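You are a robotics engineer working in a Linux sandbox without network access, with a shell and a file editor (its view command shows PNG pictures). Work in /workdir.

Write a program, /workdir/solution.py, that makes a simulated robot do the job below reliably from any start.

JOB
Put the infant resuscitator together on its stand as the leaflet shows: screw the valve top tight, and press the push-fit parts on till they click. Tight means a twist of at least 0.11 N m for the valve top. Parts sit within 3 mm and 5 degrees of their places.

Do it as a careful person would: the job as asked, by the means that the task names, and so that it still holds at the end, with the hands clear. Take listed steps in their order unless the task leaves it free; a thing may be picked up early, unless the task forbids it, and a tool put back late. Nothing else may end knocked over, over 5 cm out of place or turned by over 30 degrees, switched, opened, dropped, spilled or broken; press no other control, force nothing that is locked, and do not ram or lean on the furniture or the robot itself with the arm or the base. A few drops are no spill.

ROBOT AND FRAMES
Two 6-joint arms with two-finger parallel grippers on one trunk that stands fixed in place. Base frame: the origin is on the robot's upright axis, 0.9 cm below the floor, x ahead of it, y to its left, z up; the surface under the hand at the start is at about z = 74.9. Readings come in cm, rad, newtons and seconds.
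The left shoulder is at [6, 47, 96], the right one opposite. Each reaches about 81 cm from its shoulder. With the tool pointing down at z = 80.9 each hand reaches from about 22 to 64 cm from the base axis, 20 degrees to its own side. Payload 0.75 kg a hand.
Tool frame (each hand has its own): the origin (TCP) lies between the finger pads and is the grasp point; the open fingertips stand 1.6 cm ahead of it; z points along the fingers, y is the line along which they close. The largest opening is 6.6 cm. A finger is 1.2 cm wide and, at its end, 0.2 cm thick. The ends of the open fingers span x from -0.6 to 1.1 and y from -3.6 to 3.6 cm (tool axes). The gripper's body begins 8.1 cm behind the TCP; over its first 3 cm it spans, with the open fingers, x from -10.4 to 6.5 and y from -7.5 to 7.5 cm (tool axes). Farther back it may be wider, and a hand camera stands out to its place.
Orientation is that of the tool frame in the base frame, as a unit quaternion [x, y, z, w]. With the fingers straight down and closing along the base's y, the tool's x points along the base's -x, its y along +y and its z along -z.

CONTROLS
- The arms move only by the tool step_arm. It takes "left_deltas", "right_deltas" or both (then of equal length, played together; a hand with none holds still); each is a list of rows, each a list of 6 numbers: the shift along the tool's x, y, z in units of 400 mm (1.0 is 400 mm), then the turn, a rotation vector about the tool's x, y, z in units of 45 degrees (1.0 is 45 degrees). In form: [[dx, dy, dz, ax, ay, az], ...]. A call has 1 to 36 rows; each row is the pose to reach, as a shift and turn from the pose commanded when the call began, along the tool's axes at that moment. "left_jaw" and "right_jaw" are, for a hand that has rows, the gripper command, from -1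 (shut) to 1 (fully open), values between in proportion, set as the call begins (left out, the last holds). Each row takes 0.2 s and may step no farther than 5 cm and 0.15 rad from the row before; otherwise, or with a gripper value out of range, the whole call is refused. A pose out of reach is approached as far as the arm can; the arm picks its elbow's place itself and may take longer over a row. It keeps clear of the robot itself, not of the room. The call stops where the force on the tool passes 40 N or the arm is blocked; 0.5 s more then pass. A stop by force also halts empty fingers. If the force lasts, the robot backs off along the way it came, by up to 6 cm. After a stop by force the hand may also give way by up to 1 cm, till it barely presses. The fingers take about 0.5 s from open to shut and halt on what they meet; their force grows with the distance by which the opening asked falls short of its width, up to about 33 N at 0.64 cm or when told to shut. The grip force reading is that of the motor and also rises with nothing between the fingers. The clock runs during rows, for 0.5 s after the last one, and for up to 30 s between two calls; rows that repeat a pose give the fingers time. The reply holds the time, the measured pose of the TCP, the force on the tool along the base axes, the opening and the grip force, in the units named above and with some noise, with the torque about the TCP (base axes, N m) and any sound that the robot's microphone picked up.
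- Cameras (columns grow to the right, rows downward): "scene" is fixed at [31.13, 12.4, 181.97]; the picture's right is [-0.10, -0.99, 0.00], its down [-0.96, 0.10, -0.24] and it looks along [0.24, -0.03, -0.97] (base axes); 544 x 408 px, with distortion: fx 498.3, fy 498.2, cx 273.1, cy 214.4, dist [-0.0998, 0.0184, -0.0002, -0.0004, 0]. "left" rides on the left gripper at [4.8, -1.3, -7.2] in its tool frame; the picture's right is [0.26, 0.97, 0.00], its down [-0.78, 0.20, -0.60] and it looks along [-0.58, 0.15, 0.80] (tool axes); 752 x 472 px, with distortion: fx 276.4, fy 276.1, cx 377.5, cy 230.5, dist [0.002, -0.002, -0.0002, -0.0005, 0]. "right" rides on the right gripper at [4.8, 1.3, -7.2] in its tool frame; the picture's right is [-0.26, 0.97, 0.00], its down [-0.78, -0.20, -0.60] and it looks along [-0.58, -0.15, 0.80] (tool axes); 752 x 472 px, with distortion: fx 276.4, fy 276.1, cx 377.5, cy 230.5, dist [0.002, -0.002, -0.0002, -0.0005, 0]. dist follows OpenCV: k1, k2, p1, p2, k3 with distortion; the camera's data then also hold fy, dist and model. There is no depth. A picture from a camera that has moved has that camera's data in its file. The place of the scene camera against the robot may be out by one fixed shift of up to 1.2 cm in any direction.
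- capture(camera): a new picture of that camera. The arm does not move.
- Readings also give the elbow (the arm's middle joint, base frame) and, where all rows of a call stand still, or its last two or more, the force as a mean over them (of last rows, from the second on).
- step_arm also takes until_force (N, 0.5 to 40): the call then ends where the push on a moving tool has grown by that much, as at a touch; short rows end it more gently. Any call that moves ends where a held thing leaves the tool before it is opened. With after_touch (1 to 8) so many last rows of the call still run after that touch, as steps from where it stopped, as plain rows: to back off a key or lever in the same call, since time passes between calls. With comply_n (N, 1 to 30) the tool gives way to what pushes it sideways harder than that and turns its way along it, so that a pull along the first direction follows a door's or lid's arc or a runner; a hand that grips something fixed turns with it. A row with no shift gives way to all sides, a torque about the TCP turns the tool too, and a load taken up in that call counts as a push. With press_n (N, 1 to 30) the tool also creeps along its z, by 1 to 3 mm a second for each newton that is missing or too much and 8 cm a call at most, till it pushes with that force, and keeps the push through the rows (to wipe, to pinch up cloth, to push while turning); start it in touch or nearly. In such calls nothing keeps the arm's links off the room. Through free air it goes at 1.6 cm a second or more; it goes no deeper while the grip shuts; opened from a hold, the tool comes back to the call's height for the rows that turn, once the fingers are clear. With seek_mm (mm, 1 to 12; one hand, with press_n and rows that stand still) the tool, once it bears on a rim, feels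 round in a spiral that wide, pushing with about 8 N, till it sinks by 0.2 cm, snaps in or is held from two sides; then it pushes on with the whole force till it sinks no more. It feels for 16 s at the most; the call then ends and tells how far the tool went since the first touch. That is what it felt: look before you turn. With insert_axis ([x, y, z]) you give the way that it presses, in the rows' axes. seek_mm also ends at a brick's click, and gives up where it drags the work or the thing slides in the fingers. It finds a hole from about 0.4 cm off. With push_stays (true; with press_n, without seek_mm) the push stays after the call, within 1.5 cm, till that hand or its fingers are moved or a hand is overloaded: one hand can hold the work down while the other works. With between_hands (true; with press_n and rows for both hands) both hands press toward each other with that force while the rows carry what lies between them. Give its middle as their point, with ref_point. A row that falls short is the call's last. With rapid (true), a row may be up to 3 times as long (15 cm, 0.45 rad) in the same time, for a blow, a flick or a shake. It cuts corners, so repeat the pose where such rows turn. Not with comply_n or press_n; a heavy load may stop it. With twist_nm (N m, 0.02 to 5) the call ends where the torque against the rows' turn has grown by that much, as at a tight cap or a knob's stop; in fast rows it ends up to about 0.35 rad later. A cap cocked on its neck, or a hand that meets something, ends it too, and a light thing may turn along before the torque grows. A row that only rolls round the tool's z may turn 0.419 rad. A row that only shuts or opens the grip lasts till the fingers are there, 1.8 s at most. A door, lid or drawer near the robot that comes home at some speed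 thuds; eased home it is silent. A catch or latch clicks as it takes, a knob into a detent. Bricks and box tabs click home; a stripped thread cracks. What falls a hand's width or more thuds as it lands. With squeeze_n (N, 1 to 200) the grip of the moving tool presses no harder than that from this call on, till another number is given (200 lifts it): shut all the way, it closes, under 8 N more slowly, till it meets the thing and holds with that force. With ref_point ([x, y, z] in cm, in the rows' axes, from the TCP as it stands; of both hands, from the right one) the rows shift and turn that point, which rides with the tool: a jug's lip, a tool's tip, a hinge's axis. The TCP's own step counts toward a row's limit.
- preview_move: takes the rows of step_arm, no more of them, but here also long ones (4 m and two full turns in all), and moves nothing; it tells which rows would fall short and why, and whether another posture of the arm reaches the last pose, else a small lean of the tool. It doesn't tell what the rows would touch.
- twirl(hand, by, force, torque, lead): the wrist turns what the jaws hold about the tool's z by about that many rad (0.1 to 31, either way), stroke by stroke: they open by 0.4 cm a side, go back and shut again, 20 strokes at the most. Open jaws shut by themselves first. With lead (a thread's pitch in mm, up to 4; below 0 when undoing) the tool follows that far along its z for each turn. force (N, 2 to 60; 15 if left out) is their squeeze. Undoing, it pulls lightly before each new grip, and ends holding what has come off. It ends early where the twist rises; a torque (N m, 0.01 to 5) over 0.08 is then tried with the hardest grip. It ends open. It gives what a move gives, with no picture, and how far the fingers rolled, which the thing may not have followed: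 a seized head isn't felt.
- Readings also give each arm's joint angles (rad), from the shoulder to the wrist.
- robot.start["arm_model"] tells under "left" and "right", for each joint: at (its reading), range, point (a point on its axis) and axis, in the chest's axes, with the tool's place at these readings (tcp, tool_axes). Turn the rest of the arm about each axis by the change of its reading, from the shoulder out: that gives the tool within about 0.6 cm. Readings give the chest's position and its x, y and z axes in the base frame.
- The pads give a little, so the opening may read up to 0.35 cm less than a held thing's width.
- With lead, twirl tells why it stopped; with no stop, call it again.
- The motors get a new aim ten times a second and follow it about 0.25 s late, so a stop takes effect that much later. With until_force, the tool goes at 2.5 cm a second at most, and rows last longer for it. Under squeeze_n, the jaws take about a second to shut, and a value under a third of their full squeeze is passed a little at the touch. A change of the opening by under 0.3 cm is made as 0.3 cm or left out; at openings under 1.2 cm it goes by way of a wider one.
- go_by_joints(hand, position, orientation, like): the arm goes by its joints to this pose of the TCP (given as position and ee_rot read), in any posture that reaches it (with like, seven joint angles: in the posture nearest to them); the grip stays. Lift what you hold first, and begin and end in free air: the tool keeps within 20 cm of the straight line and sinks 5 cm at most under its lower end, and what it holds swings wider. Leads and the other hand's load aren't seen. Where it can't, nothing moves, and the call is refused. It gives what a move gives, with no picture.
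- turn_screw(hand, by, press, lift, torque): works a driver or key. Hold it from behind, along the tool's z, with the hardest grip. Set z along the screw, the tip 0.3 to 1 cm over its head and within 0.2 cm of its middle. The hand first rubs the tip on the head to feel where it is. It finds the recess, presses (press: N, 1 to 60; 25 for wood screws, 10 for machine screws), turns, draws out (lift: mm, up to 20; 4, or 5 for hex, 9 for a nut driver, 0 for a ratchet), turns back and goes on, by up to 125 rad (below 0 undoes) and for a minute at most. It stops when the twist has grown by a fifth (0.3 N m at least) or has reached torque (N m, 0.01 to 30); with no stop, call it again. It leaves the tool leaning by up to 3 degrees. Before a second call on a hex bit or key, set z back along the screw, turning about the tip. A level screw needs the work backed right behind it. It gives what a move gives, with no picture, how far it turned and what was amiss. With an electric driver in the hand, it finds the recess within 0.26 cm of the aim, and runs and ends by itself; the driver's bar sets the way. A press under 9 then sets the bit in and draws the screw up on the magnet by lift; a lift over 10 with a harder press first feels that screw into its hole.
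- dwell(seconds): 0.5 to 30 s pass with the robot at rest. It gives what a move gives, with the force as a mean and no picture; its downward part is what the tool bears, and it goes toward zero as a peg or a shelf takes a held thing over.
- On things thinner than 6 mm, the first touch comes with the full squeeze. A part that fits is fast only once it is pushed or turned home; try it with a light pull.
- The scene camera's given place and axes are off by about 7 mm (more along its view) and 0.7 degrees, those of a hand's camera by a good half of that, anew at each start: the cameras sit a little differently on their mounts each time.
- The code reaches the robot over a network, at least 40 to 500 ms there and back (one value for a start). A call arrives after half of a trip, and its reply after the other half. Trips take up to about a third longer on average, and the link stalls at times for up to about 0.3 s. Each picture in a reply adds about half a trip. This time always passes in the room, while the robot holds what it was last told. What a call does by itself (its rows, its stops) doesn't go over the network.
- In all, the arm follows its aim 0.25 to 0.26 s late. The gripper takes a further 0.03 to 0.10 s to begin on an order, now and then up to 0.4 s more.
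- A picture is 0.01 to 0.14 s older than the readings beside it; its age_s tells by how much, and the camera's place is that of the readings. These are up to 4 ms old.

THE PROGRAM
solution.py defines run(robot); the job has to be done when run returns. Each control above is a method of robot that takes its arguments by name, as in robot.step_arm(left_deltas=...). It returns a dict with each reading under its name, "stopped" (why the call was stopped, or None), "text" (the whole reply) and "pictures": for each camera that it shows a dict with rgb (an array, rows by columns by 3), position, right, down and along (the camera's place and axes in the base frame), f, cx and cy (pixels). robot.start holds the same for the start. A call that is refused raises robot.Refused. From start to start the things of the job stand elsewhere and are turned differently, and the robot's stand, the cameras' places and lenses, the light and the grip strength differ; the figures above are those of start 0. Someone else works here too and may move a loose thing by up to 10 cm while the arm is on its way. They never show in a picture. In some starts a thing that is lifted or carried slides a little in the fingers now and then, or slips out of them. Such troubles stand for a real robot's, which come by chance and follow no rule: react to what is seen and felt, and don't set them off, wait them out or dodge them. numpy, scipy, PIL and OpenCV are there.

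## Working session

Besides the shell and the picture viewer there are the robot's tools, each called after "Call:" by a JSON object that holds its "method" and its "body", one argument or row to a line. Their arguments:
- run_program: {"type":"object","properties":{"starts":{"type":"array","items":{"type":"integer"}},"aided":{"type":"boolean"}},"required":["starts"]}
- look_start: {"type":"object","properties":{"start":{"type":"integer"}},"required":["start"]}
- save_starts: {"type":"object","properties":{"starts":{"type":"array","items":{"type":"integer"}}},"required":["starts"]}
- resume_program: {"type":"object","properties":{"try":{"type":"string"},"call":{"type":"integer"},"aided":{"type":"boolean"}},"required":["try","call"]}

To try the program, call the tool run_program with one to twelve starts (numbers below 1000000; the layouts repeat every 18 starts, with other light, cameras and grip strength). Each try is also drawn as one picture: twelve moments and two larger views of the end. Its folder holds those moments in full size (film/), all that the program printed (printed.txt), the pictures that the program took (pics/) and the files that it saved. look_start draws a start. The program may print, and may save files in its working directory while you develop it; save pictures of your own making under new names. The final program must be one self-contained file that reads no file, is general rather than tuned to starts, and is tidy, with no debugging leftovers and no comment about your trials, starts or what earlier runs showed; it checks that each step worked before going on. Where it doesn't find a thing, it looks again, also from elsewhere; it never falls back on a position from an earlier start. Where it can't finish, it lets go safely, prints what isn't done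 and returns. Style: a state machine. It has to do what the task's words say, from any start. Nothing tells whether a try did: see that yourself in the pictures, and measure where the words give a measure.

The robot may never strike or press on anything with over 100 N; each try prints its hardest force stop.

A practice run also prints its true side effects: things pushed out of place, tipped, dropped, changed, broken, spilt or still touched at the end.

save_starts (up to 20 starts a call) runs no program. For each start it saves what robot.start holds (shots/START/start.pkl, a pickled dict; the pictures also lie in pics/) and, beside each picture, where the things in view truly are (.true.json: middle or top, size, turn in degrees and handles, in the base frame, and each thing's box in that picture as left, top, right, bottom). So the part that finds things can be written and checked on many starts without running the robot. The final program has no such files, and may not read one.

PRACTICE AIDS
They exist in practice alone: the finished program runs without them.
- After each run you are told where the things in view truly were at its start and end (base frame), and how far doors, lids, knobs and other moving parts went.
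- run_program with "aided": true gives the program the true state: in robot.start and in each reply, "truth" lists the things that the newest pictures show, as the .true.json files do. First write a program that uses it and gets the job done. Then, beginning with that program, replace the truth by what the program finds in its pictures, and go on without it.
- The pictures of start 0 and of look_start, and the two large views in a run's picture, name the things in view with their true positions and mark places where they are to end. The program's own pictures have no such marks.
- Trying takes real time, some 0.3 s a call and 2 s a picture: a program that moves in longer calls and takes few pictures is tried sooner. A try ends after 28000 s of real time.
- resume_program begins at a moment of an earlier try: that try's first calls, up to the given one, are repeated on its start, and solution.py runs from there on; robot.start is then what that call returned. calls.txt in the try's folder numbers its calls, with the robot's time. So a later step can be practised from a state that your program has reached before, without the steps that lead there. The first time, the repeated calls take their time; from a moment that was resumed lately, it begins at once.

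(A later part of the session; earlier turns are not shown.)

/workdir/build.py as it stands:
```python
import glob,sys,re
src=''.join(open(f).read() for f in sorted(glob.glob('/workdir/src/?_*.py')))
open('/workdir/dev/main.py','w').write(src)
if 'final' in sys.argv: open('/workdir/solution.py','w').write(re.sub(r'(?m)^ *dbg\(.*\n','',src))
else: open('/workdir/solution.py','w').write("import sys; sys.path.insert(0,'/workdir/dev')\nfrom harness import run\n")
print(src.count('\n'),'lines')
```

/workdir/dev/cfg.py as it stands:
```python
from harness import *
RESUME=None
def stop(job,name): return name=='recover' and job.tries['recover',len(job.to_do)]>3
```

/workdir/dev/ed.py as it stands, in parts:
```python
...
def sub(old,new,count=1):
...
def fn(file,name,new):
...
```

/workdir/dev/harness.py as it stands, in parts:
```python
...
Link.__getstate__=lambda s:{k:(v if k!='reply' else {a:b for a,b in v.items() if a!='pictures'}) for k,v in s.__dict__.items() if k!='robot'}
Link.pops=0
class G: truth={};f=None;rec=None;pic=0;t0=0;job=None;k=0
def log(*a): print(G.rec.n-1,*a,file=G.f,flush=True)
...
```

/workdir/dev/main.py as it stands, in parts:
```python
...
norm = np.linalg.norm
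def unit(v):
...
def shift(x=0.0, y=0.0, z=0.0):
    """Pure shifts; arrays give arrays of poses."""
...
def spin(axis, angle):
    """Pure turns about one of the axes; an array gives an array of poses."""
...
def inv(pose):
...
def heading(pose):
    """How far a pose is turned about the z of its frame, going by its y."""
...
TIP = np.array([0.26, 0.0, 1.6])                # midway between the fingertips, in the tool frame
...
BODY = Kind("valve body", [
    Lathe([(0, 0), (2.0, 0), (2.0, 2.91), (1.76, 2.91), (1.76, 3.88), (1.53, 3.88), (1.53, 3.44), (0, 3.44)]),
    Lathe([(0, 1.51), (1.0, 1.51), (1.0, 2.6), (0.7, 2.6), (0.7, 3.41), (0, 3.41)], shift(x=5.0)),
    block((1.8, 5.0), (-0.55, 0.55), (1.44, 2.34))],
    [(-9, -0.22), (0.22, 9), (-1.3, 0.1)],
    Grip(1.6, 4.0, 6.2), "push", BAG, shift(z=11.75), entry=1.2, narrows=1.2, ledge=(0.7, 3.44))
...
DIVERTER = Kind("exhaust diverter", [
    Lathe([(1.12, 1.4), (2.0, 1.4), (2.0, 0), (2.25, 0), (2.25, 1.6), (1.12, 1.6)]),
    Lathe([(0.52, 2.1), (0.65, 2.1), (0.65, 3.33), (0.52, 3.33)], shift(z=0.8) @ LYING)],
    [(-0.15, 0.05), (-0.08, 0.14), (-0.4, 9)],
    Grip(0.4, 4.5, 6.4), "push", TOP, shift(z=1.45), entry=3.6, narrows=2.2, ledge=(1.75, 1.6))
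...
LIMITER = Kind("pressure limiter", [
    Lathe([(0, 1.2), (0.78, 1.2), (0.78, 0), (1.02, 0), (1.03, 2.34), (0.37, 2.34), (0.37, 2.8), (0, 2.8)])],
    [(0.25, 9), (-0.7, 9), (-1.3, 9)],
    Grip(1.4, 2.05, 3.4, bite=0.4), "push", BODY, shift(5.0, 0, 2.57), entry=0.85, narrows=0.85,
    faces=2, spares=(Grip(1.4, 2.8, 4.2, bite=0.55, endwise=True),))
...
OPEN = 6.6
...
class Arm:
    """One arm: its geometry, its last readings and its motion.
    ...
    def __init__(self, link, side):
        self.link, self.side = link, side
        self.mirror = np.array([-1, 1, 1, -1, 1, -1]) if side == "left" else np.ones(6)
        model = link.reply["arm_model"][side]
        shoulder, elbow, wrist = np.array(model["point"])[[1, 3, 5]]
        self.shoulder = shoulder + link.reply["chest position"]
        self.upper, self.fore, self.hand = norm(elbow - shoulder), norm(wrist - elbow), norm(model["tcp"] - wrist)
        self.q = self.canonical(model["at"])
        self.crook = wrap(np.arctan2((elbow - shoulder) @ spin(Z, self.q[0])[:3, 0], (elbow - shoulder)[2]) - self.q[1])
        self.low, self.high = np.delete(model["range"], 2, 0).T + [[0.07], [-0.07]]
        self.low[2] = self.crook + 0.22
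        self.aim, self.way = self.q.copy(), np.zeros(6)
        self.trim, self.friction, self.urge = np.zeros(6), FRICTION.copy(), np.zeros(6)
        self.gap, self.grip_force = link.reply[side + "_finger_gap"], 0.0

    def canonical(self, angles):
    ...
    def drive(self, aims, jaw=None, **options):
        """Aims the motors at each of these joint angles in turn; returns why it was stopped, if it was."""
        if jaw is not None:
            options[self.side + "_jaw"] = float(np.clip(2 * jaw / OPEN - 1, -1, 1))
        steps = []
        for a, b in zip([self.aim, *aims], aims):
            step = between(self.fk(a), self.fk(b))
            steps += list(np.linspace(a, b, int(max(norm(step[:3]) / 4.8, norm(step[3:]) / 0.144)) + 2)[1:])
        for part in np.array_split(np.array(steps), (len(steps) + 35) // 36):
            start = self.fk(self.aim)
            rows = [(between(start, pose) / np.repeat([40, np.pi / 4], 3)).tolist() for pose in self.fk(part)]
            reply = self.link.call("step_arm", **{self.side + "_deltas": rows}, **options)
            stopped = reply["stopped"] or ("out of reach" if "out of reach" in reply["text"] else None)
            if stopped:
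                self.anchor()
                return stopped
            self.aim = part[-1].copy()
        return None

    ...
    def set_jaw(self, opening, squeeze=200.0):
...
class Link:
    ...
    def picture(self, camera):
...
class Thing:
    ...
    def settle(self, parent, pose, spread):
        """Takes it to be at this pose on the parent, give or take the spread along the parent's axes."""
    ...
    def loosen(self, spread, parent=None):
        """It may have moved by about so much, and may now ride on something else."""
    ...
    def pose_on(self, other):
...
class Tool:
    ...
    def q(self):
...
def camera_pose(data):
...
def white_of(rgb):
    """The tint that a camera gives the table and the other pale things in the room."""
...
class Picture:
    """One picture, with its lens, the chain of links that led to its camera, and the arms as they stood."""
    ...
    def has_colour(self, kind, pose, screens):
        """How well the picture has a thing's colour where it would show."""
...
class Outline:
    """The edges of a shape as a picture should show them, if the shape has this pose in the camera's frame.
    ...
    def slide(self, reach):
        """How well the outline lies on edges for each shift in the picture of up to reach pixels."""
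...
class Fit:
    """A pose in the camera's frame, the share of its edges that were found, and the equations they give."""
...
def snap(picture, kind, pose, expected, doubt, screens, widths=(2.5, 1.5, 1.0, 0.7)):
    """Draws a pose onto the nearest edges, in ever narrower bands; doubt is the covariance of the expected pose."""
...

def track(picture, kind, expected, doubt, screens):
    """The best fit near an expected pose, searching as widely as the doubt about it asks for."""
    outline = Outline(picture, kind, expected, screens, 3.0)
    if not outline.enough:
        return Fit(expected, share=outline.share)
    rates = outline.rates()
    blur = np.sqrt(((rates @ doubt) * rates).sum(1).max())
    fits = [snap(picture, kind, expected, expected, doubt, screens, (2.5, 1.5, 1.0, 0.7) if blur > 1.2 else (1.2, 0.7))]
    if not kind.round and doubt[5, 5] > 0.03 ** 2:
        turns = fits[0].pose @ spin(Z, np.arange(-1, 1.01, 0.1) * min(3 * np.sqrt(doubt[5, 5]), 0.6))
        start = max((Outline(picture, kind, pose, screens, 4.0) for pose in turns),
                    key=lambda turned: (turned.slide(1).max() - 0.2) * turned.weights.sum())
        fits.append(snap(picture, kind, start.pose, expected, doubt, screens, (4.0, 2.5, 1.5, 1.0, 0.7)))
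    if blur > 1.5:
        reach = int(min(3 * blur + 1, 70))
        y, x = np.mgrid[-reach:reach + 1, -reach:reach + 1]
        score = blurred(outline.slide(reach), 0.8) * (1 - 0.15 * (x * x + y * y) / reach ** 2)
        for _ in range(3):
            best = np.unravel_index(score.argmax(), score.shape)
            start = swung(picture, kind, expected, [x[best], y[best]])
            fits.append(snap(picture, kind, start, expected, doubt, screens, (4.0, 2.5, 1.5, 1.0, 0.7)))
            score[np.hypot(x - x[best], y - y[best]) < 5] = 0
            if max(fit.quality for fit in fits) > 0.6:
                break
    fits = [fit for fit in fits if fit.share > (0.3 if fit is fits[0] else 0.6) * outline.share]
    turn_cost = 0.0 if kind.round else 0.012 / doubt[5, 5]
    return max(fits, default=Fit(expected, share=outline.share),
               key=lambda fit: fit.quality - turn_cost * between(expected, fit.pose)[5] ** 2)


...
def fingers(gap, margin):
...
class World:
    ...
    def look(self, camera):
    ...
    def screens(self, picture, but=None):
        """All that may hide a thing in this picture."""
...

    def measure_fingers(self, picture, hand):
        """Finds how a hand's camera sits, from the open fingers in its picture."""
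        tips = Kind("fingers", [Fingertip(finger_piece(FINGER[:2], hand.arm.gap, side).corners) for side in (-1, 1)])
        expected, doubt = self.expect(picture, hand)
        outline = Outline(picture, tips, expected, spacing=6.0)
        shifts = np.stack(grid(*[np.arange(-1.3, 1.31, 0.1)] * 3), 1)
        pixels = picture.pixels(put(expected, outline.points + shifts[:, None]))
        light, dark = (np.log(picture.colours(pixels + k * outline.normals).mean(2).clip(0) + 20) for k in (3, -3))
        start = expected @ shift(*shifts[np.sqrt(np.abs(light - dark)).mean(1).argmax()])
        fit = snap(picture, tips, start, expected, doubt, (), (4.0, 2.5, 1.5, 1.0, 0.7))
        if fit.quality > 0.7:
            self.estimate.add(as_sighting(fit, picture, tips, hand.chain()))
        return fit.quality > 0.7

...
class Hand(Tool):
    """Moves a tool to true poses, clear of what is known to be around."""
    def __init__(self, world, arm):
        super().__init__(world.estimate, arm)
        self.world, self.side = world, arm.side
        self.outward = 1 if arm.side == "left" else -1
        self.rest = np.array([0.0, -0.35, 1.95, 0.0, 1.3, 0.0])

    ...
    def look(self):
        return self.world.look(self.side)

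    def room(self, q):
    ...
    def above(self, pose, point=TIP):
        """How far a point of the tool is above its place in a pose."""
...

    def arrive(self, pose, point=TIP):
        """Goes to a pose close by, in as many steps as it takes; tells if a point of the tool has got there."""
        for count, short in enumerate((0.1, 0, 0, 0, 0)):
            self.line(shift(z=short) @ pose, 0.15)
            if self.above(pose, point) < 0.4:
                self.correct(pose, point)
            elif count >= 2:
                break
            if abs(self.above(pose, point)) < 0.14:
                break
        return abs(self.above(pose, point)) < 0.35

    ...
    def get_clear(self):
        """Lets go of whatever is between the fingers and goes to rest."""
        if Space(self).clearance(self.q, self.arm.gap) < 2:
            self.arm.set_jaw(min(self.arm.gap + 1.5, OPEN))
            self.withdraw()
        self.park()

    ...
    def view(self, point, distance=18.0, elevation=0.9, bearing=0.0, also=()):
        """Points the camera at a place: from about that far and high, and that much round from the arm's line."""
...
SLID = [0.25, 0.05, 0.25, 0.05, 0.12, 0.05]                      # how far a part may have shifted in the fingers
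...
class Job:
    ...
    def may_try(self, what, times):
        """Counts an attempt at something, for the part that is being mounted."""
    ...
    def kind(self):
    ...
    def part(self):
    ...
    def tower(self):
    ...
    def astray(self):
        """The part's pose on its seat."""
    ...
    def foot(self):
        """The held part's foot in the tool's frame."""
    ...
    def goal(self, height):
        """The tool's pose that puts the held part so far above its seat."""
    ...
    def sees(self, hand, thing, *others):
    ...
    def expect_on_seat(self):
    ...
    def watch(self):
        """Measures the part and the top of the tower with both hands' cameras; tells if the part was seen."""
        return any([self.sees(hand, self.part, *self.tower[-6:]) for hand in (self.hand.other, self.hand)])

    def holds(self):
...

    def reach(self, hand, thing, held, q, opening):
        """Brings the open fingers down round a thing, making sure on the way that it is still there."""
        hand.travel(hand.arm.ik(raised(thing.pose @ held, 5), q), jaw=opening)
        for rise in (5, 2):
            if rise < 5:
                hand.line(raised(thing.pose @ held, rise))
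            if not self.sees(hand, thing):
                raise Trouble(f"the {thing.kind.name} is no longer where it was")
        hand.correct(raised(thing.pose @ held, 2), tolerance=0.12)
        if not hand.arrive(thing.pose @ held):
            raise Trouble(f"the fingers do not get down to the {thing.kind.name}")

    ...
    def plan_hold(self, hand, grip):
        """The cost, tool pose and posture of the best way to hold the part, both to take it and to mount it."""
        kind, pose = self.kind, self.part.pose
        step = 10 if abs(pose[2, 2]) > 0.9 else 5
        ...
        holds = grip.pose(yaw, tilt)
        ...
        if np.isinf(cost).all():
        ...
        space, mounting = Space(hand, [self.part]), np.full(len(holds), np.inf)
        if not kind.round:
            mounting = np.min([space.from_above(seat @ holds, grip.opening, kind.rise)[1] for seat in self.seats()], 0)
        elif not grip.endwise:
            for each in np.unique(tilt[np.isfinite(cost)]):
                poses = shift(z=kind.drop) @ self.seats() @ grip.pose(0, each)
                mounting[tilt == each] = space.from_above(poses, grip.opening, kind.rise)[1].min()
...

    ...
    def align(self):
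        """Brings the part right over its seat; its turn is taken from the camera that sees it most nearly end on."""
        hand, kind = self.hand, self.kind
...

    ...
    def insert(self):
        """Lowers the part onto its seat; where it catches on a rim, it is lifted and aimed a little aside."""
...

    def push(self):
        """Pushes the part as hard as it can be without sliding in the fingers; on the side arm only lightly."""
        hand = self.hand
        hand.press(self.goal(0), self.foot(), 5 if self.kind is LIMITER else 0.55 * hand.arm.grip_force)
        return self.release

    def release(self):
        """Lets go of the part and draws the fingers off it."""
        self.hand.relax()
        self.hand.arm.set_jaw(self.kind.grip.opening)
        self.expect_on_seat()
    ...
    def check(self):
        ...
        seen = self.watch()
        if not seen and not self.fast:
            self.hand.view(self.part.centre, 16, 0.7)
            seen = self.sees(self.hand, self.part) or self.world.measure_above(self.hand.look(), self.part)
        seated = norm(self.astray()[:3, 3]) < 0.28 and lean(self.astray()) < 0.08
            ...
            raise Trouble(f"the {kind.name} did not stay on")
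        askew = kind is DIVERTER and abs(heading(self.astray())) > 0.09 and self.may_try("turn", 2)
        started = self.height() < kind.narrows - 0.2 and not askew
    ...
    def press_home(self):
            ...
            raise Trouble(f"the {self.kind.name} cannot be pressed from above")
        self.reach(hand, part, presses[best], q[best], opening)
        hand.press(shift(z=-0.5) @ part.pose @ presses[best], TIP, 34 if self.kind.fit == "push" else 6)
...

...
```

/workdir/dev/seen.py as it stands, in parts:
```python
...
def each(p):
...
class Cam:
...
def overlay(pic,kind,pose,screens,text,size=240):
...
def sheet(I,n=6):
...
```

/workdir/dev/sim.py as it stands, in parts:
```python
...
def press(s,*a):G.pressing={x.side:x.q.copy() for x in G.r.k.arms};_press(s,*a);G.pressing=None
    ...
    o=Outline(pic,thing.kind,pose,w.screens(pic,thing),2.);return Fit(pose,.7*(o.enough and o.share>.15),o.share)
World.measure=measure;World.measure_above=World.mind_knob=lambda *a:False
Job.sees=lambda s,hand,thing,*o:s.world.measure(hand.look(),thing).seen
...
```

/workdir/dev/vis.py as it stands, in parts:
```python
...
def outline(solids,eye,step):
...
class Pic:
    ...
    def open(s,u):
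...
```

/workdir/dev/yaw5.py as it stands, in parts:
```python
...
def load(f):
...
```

View /workdir/view/a.png

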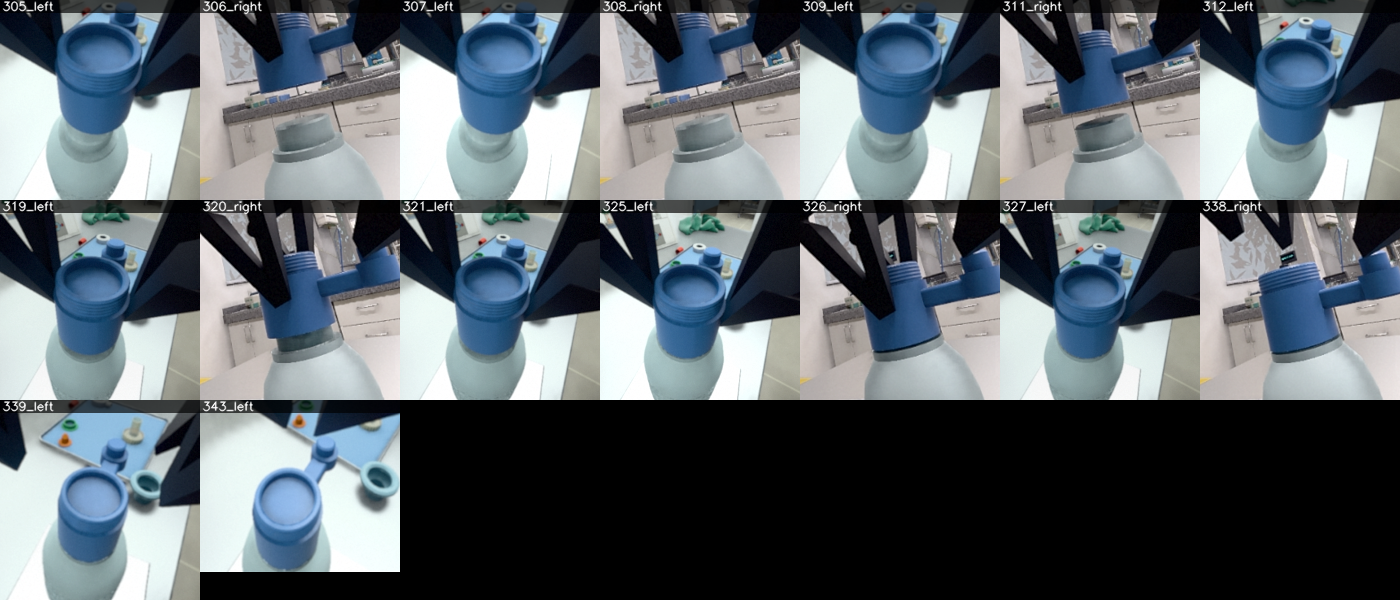

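```bash
cd /workdir/dev; cat > /tmp/t.py <<'E'
import sys;sys.path.insert(0,'/workdir/dev')
from seen import *
import json,os
run='036_start202'
W={c:white_of(cv2.imread(f'/workdir/runs/{run}/pics/000_{c}.png')[...,::-1].astype(np.float32)) for c in('left','right')}
I=[]
for f in sorted(glob.glob(f'/workdir/runs/{run}/pics/*.png')):
    n,c=os.path.basename(f)[:-4].split('_')
    if not 338<=int(n)<=440 or c=='scene':continue
    d=json.load(open(f[:-3]+'json'));d['rgb']=cv2.imread(f)[...,::-1];pic=Picture(d,Cam(),W[c])
    exp=inv(camera_pose(d))@shift(37.7,1.7,90.3)@spin(Z,np.arctan2(-4.7,1.7))
    if exp[2,3]<3 or norm(exp[:3,3])>30:continue
    best=Fit(exp)
    for dz in(-1.5,0,1.5):
        e=shift(*unit(exp[:3,3])*dz)@exp
        f=track(pic,BODY,e,np.diag([1.2**2]*3+[.06**2]*2+[.1**2]),[]);f=track(pic,BODY,f.pose,np.diag([.2**2]*3+[.04**2]*2+[.1**2]),[])
        if f.quality>best.quality:best=f
    col=pic.has_colour(BODY,best.pose,[]);print(n,c,best.quality,col)
    I.append(overlay(pic,BODY,best.pose,[],'%s %s %.2f %.2f'%(n,c,best.quality,col),230))
sheet(I)
E
python /tmp/t.py
```

```text
338 right 0.686623632029713 1.0
339 left 0.5655587836441727 1.0
343 left 0.5618958854568312 1.0
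351 right 0.69632183877964 1.0
359 left 0.558129061969566 1.0
360 left 0.5666343521664569 1.0
367 right 0.8937433782488596 1.0
398 left 0.5145955276200904 1.0
401 left 0.5863929548753283 1.0
403 left 0.4509495581160616 1.0
424 left 0.5554645941590033 1.0
```

View /workdir/view/a.png

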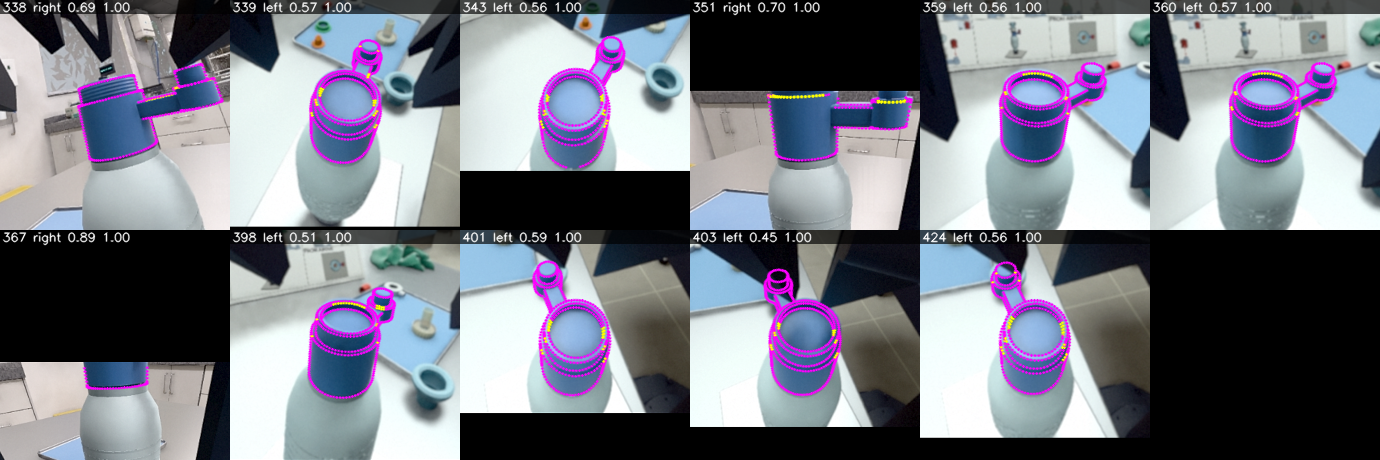

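```bash
cd /workdir/dev; cat > /tmp/e.py <<'E'
import sys;sys.path.insert(0,'/workdir/dev')
from ed import *
sub('''def track(picture, kind, expected, doubt, screens):''','''def on_edges(picture, kind, poses, screens, spacing):
    """For each pose, how much more of its outline lies on edges than by chance."""
    outlines = (Outline(picture, kind, pose, screens, spacing) for pose in poses)
    return np.array([(outline.slide(1).max() - 0.2) * outline.weights.sum() for outline in outlines])


def track(picture, kind, expected, doubt, screens):''')
sub('''        start = max((Outline(picture, kind, pose, screens, 4.0) for pose in turns),
                    key=lambda turned: (turned.slide(1).max() - 0.2) * turned.weights.sum())
        fits.append(snap(picture, kind, start.pose, expected,''','''        start = turns[on_edges(picture, kind, turns, screens, 4.0).argmax()]
        fits.append(snap(picture, kind, start, expected,''')
sub('''    def measure_fingers(self, picture, hand):''','''    def mind_spout(self, pictures, part):
        """Only its small spout shows how the diverter is turned, so that is judged from these pictures together."""
        if part.kind is not DIVERTER:
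            return
        turns = np.radians(np.arange(-40, 41))
        score = sum(on_edges(picture, DIVERTER, inv(picture.pose) @ part.pose @ spin(Z, turns),
                             self.screens(picture, part), 2.0) for picture in pictures)
        turn = turns[(np.convolve(score - score.min(), [0.25, 0.5, 0.25], "same") - 25 * turns ** 2).argmax()]
        dbg('spout', np.degrees(turn), score[20:61:4] - score.max())
        if abs(turn) > 0.03:
            part.settle(part.parent, part.pose_on(part.parent) @ spin(Z, turn), [0.03] * 3 + [0.01] * 3)

    def measure_fingers(self, picture, hand):''')
sub('''        return any([self.sees(hand, self.part, *self.tower[-6:]) for hand in (self.hand.other, self.hand)])
''','''        seen = any([self.sees(hand, self.part, *self.tower[-6:]) for hand in (self.hand.other, self.hand)])
        if seen:
            self.world.mind_spout([hand.picture for hand in self.hands], self.part)
        return seen
''')
sub('''        self.world, self.side = world, arm.side
''','''        self.world, self.side, self.picture = world, arm.side, None
''')
sub('''        return self.world.look(self.side)
''','''        self.picture = self.world.look(self.side)
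        return self.picture
''')
sub('''"""Brings the part right over its seat; its turn is taken from the camera that sees it most nearly end on."""''','''"""Brings the part right over its seat, as both hands' cameras see it."""''')
sub('''        if not kind.round:
            self.part.loosen(0.3 * np.array(SLID) + np.r_[0, 0, 0, 0.1 * np.abs(self.part.pose_on(hand)[:3, 2])])
            eyes = unit([self.world.cameras[each.side].pose_on(self.part)[:3, 3] for each in self.hands])
            self.sees(self.hands[np.abs(eyes[:, 1]).argmin()], self.part)
''','')
fn('h','push','''
    def push(self):
        """Pushes the part as hard as it can be without sliding in the fingers.

        Two are only set on lightly: the diverter, whose turn is checked before it clicks, and the limiter.
        """
        hand = self.hand
        hand.press(self.goal(0), self.foot(), 5 if self.kind in (DIVERTER, LIMITER) else 0.55 * hand.arm.grip_force)
        return self.release
''')
sub('''        if not seen and not self.fast:
            self.hand.view(''','''        if not seen and not self.fast:
            self.expect_on_seat()
            self.hand.view(''')
sub('''abs(heading(self.astray())) > 0.09 and self.may_try("turn", 2)''','''abs(heading(self.astray())) > 0.06 and self.may_try("turn", 3)''')
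sub('''    def reach(self, hand, thing, held, q, opening):''','''    def reach(self, hand, thing, held, q, opening, tolerance=0.35):''')
sub('''        if not hand.arrive(thing.pose @ held):
''','''        if not hand.arrive(thing.pose @ held, tolerance=tolerance):
''')
sub('''    def arrive(self, pose, point=TIP):''','''    def arrive(self, pose, point=TIP, tolerance=0.35):''')
sub('''        return abs(self.above(pose, point)) < 0.35''','''        return abs(self.above(pose, point)) < tolerance''')
sub('''        self.reach(hand, part, presses[best], q[best], opening)''','''        self.reach(hand, part, presses[best], q[best], opening, 0.9)''')
sub('''        self.gap, self.grip_force = link.reply[side + "_finger_gap"], 0.0
''','''        self.gap, self.grip_force, self.gripping = link.reply[side + "_finger_gap"], 0.0, False
''')
sub('''        if jaw is not None:
''','''        if jaw is not None:
            self.gripping = jaw == 0
''')
sub('''            self.arm.set_jaw(min(self.arm.gap + 1.5, OPEN))
''','''            if self.arm.gripping:
                self.arm.set_jaw(min(self.arm.gap + 1.5, OPEN))
''')
sub('''Link.pops=0
''','''Link.pops=0;Arm.gripping=False
Hand.__getstate__=lambda s:dict(s.__dict__,picture=None)
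''')
E
python /tmp/e.py; sed -i 's/World.measure_above=World.mind_knob=/World.measure_above=World.mind_spout=World.mind_knob=/' sim.py; cd ..; python build.py; cat src/g_search.py
```

```text
2442 lines


# ---------------------------------------------------------------------------------------------
# Searching the table
# ---------------------------------------------------------------------------------------------

CELL = 0.5
GROUND = np.stack(np.meshgrid(np.arange(15, 90, CELL), np.arange(-75, 75, CELL), 0, indexing="ij"), -1)[:, :, 0]
Guess = collections.namedtuple("Guess", "quality kind pose centre")


def square(reach, step):
    """A level grid of points round the origin."""
    return np.stack(np.meshgrid(*[np.arange(-reach, reach + step / 2, step)] * 2, 0), -1)[:, :, 0]


def peak(layer):
    return np.unravel_index(layer.argmax(), layer.shape)


class Search:
    """Looks for things anywhere on the table, in several pictures at once, and notes them in the world."""

    def __init__(self, world, pictures):
        self.world, self.pictures = world, pictures

    def overhead(self, layer_of):
        """A map of the table: the mean of what layer_of makes of each picture, where nothing is in the way."""
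        total, count = 0.0, 0.01
        ground = GROUND + (self.world.floor(GROUND)[..., None] + 1) * UP
        for picture in self.pictures:
            points = put(inv(picture.pose), ground)
            shown = picture.shows(points[::2, ::2], self.world.screens(picture)).astype(np.float32)
            scale = picture.f / np.maximum(points[..., 2], 5)
            weight = cv2.erode(cv2.resize(shown, None, fx=2, fy=2), None) * scale
            total, count = total + weight * layer_of(picture, picture.pixels(points), scale), count + weight
        return total / count

    def support(self, lines, poses, slack):
        """For each pose, how well the pictures show edges within about slack pixels of these lines on it."""
        points = np.vstack([strew(a, b, 3.5) for a, b in lines])
        farther = np.vstack([strew(a, b, 3.5) + 0.1 * unit(b - a) for a, b in lines])
        total, count = np.zeros(len(poses)), np.full(len(poses), 1.0 * len(points))
        for picture in self.pictures:
            maps = np.array([blurred(layer, slack) for layer in picture.edges_by_direction()])
            free = cv2.erode(blurred(picture.rgb.max(2), 4), np.ones((9, 9))) > 60
            for some in np.array_split(np.arange(len(poses)), len(poses) // 500 + 1):
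                seen = inv(picture.pose) @ poses[some]
                at, on = (picture.pixels(each @ seen[:, :3, :3].swapaxes(1, 2) + seen[:, None, :3, 3])
                          for each in (points, farther))
                x, y = np.moveaxis(np.rint(at.clip(0, picture.size - 1)).astype(int), -1, 0)
                shown = picture.inside(at) & free[y, x]
                total[some] += (maps[direction((on - at)[..., ::-1] * [1, -1]), y, x] * shown).sum(1) / 255
                count[some] += shown.sum(1)
        return total / count

    def place_lines(self, lines, xs, ys):
        """The pose on the table, roughly facing the robot, at which these lines are best borne out."""
        x, y, yaw = grid(xs, ys, np.arange(-0.7, 0.71, 0.05))
        poses = self.world.table.pose @ shift(x, y) @ spin(Z, yaw)
        x, y, yaw = grid(*[np.linspace(-1, 1, 5)] * 3)
        likely = self.support(lines, poses, 4).argsort()[-50:]
        poses = np.concatenate(poses[likely, None] @ shift(x, y) @ spin(Z, yaw / 40))
        return poses[self.support(lines, poses, 1.5).argmax()]

    def find_edge(self):
        self.world.edge = self.place_lines(np.array([[(0, -60, 0), (0, 60, 0)]]), np.arange(12, 46), 0)

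    def find_leaflet(self):
        self.world.forget(LEAFLET)
        foot, top = LEAFLET.solids[0].corners[:4].reshape(2, 2, 3)
        lines = [*zip(foot, top), *(foot + share * (top - foot) for share in LEAFLET_RULES)]
        self.world.note(LEAFLET, self.place_lines(lines, np.arange(56, 101, 2), np.arange(-60, 61, 2)), 1.0)

    def find_trays(self):
        blue = self.overhead(lambda picture, pixels, _: likeness(picture.tints(pixels), TRAY.colour))
        x, y = np.mgrid[-36:37, -36:37] * CELL
        turns = spin(Z, np.arange(0, np.pi, 0.05))
        mats = [(np.abs(np.dstack([x, y]) @ turn[:2, :2]) < TRAY.solids[0].corners.max(0)[:2]).all(2) for turn in turns]
        for _ in range(3):
            scores = np.array([cv2.filter2D(blue.astype(np.float32), -1, mat / mat.sum()) for mat in mats])
            k, i, j = peak(scores)
            if scores.max() < 0.45:
                break
            self.confirm(self.world.note(TRAY, self.world.table.pose @ shift(*GROUND[i, j]) @ turns[k], 1.0))
            blue[norm(GROUND - GROUND[i, j], axis=2) < 16] = 0

    def free(self, kind, spot):
        """Whether a part could lie there, with nothing known in its way."""
        return not kind.fit or all(
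            norm((put(thing.pose, np.vstack([thing.kind.skins[0], thing.kind.centre])) - spot)[:, :2], axis=1).min() > 1
            for thing in self.world.everything if thing.kind is not TRAY)

    def spots(self, kinds):
        """For each kind the free places that have its colour and edges across each other, the most marked first."""
        def marks(picture, pixels, scale):
            edges = [sample(blurred(layer, 1.5), pixels) / np.float32(255) for layer in picture.edges_by_direction()]
            tints, layers = picture.tints(pixels), []
            for kind in kinds:
                spread = np.array([blurred(layer, 0.5 * kind.size / CELL) for layer in edges])
                crossing = np.sqrt(np.multiply(*np.split(spread, 2))).mean(0)
                layers.append(scale * crossing * blurred(likeness(tints, kind.colour) ** 8, 0.3 * kind.size / CELL))
            return np.array(layers)

        for kind, layer in zip(kinds, self.overhead(marks) * (self.world.inland(GROUND) > 0)):
            peaks = (layer >= cv2.dilate(layer, np.ones((7, 7)))) & (layer > 0.05 * layer.max())
            spots = GROUND[peaks][(-layer[peaks]).argsort()[:30]]
            yield [spot + self.world.floor(spot) * UP for spot in spots if self.free(kind, spot)]

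    def views(self, point):
        """The few pictures that show a place best, with their screens."""
        found = []
        for picture in sorted(self.pictures, key=lambda picture: norm(picture.pose[:3, 3] - point) / picture.f):
            screens = self.world.screens(picture)
            if picture.shows(put(inv(picture.pose), point + 1.5 * (AROUND + UP)), screens).mean() > 0.8:
                found.append((picture, screens))
                if len(found) == 3:
                    break
        return found

    def scan(self, kind, rests, spot, views, reach):
        """The poses near a place that best fit the edges in the views: one for each of a few turns, the best first."""
        places = spot + square(reach, 0.15)
        places[..., 2] = self.world.floor(places) if kind.fit else self.world.table.pose[2, 3]
        scores = 0.0
        for picture, _ in views:
            back = inv(picture.pose) @ shift(*spot)
            centre = put(rests[0], kind.centre)
            pixels = picture.pixels(put(back, centre + places - spot)) - picture.pixels(put(back, centre))
            span = int(min(np.abs(pixels).max() + 2, 70))
            slid = [Outline(picture, kind, back @ pose, spacing=max(span / 10, 2)).slide(span) for pose in rests]
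            scores += np.array([sample(blurred(cv2.dilate(each, None), 1.0), pixels + span) for each in slid])
        best = scores.max((1, 2))
        turns = [k for k in (-best).argsort() if best[k] >= max(np.roll(best, 2 - k)[:5].max(), 0.85 * best.max())]
        return [shift(*places[peak(scores[k])]) @ rests[k] for k in turns[:3]]

    def judge(self, kind, pose, views):
        """How well a thing at about this pose fits the views, in shape and colour."""
        fits = []
        for picture, screens in views:
            carried = adjoint(inv(pose) @ self.world.table.pose)
            doubt = carried @ self.world.expect(picture, self.world.table)[1] @ carried.T
            doubt += np.diag([0.2] * 3 + [0.04] * 3) ** 2
            fits.append(track(picture, kind, inv(picture.pose) @ pose, doubt, screens))
        return sum(fit.quality * fit.share for fit in fits) / max(sum(fit.share for fit in fits), 0.6 * len(fits))

    def confirm(self, thing):
        for picture in sorted(self.pictures, key=lambda picture: norm(picture.pose[:3, 3] - thing.centre) / picture.f):
            self.world.measure(picture, thing, strict=len(self.pictures) > 1)

    def guesses(self, kind, spots, thorough):
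        """Where a thing may be, tried place by place until one is plainly right."""
        found = []
        for rank, spot in enumerate(spots):
            views = self.views(spot)
            misled = sum(np.exp(-norm(spot - place) / 8) for place in self.world.false_leads[kind])
            for face, rests in enumerate(kind.rests):
                unusual = face >= kind.faces
                if views and (not unusual or thorough and rank < 6):
                    for pose in self.scan(kind, rests, spot, views, 0.7 * kind.size + 1.2):
                        quality = self.judge(kind, pose, views) - 0.08 * unusual - 0.1 * misled
                        found.append(Guess(quality, kind, pose, put(pose, kind.centre)))
                        if quality < 0.3:
                            break
            if any(guess.quality > 0.74 for guess in found):
                break
        best = max(found, key=lambda guess: guess.quality, default=None)
        if best and best.quality < 0.58 and len(self.pictures) == 1:
            found.append(self.leaning(best))
        return found

    def leaning(self, guess):
        """A part that fits a close picture poorly may lean on something: the best guess with it tipped a little."""
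        picture, kind = self.pictures[0], guess.kind
        bearings = np.arange(8) * np.pi / 4
        tips = [change([0, 0, 0.4, 0.3 * np.cos(bearing), 0.3 * np.sin(bearing), 0]) for bearing in bearings]
        starts = inv(picture.pose) @ shift(*guess.centre) @ tips @ shift(*-guess.centre) @ guess.pose
        doubt, screens = np.diag([0.3] * 3 + [0.15] * 3) ** 2, self.world.screens(picture)
        fit = max((track(picture, kind, start, doubt, screens) for start in starts), key=lambda fit: fit.quality)
        pose = picture.pose @ fit.pose
        return Guess(fit.quality - 0.15, kind, pose, put(pose, kind.centre))

    def find(self, kinds, needed, thorough=False, hints=()):
        """Notes those of the kinds that are found, each at a place of its own; thorough means on any face."""
        kinds = [kind for kind in kinds if kind not in self.world.things]
        guesses = list(hints)
        for kind, spots in zip(kinds, self.spots(kinds)):
            guesses += self.guesses(kind, spots, thorough)
        guesses.sort(key=lambda guess: -guess.quality)
        best, gain = {}, np.zeros((len(kinds), len(guesses)))
        for guess in guesses[::-1]:
            place = next(i for i, other in enumerate(guesses) if norm((other.centre - guess.centre)[:2]) < 2.5)
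            cell = kinds.index(guess.kind), place
            best[cell], gain[cell] = guess, max(guess.quality - 0.35, 0)
        found = []
        for guess in filter(None, map(best.get, zip(*linear_sum_assignment(gain, maximize=True)))):
            dbg('guess', guess.kind.name, guess.quality, guess.centre, np.degrees(lean(guess.pose)))
            if guess.quality > needed:
                found.append(self.world.note(guess.kind, guess.pose, 3.0 if guess.kind is SOCKET else 0.4))
        for thing in found:
            self.confirm(thing)

    def find_stand(self):
        """The pale plate hardly shows, so the black socket is looked for first."""
        things = self.world.things
        self.find([SOCKET], 0.65)
        if SOCKET not in things:
            raise Trouble("the stand is not to be found")
        spot = things[SOCKET].pose[:3, 3]
        self.world.forget(SOCKET)
        turns = (heading(things[STAND].pose) if STAND in things else 0) + np.linspace(-np.pi / 4, np.pi / 4, 40)
        self.confirm(self.world.note(STAND, self.scan(STAND, spin(Z, turns), spot, self.views(spot), 0.5)[0], 0.3))

    def find_all(self, parts):
        """Finds these parts afresh, and whatever else stands on the table."""
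        self.world.forget(TRAY, LEAFLET, *parts)
        self.find_trays()
        self.find_edge()
        if STAND not in self.world.things:
            self.find_stand()
        self.find_leaflet()
        self.find(parts, 0.6)
        self.find(parts, 0.42, thorough=True)
        self.find_leaflet()

    def find_again(self, parts):
        """Measures parts in a single close picture; those that are not plainly where they were are sought in it."""
        fits = [self.world.measure(self.pictures[0], self.world.note(part.kind, part.pose, 0.4), strict=True)
                for part in parts]
        doubtful = [Guess(fit.quality + 0.03, part.kind, part.pose, part.centre) for part, fit in zip(parts, fits)
                    if fit.quality < 0.62 and fit.share > (0.8 if fit.seen else 0.45)]
        kinds = [guess.kind for guess in doubtful]
        self.world.forget(*kinds)
        self.find(kinds, 0.45, thorough=True, hints=doubtful)
```

```bash
cd /workdir/dev; OMP_NUM_THREADS=1 OPENBLAS_NUM_THREADS=1 timeout 570 python sim.py 'range(18)' '[0]'; head -5 ../solution.py
```

```text
(0, 0) [41.  5.] way(0.8, 0):hold_body pd:rter
(1, 0) [35. -9.] pd:body
(3, 0) [38. -3.] pd:body way(0.8, 0):hold_body
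(4, 0) [39. -4.] pd:iter
(6, 0) [44. -8.] pd:body
(7, 0) [38.  3.] way(0.8, 0):hold_body pd:iter
(8, 0) [40.  5.] way(0.8, 0):hold_body
(9, 0) [39. -4.] way(0.8, 0):hold_body
(10, 0) [37.  2.] way(0.8, 0):hold_body way(0.8, 15):approach
(12, 0) [38.  2.] way(0.8, 0):approach pd:rter
(14, 0) [38.  3.] way(0.8, 15):approach
(17, 0) [40. -4.] way(0.8, 0):carry pd:body way(0.8, 15):hold_body
cpu 33.38134293999997
import sys; sys.path.insert(0,'/workdir/dev')
from harness import run
```

```bash
cd /workdir/dev; sed -i 's/>3$/>6/' cfg.py; cat cfg.py
```

```text
from harness import *
RESUME=None
def stop(job,name): return name=='recover' and job.tries['recover',len(job.to_do)]>6
```

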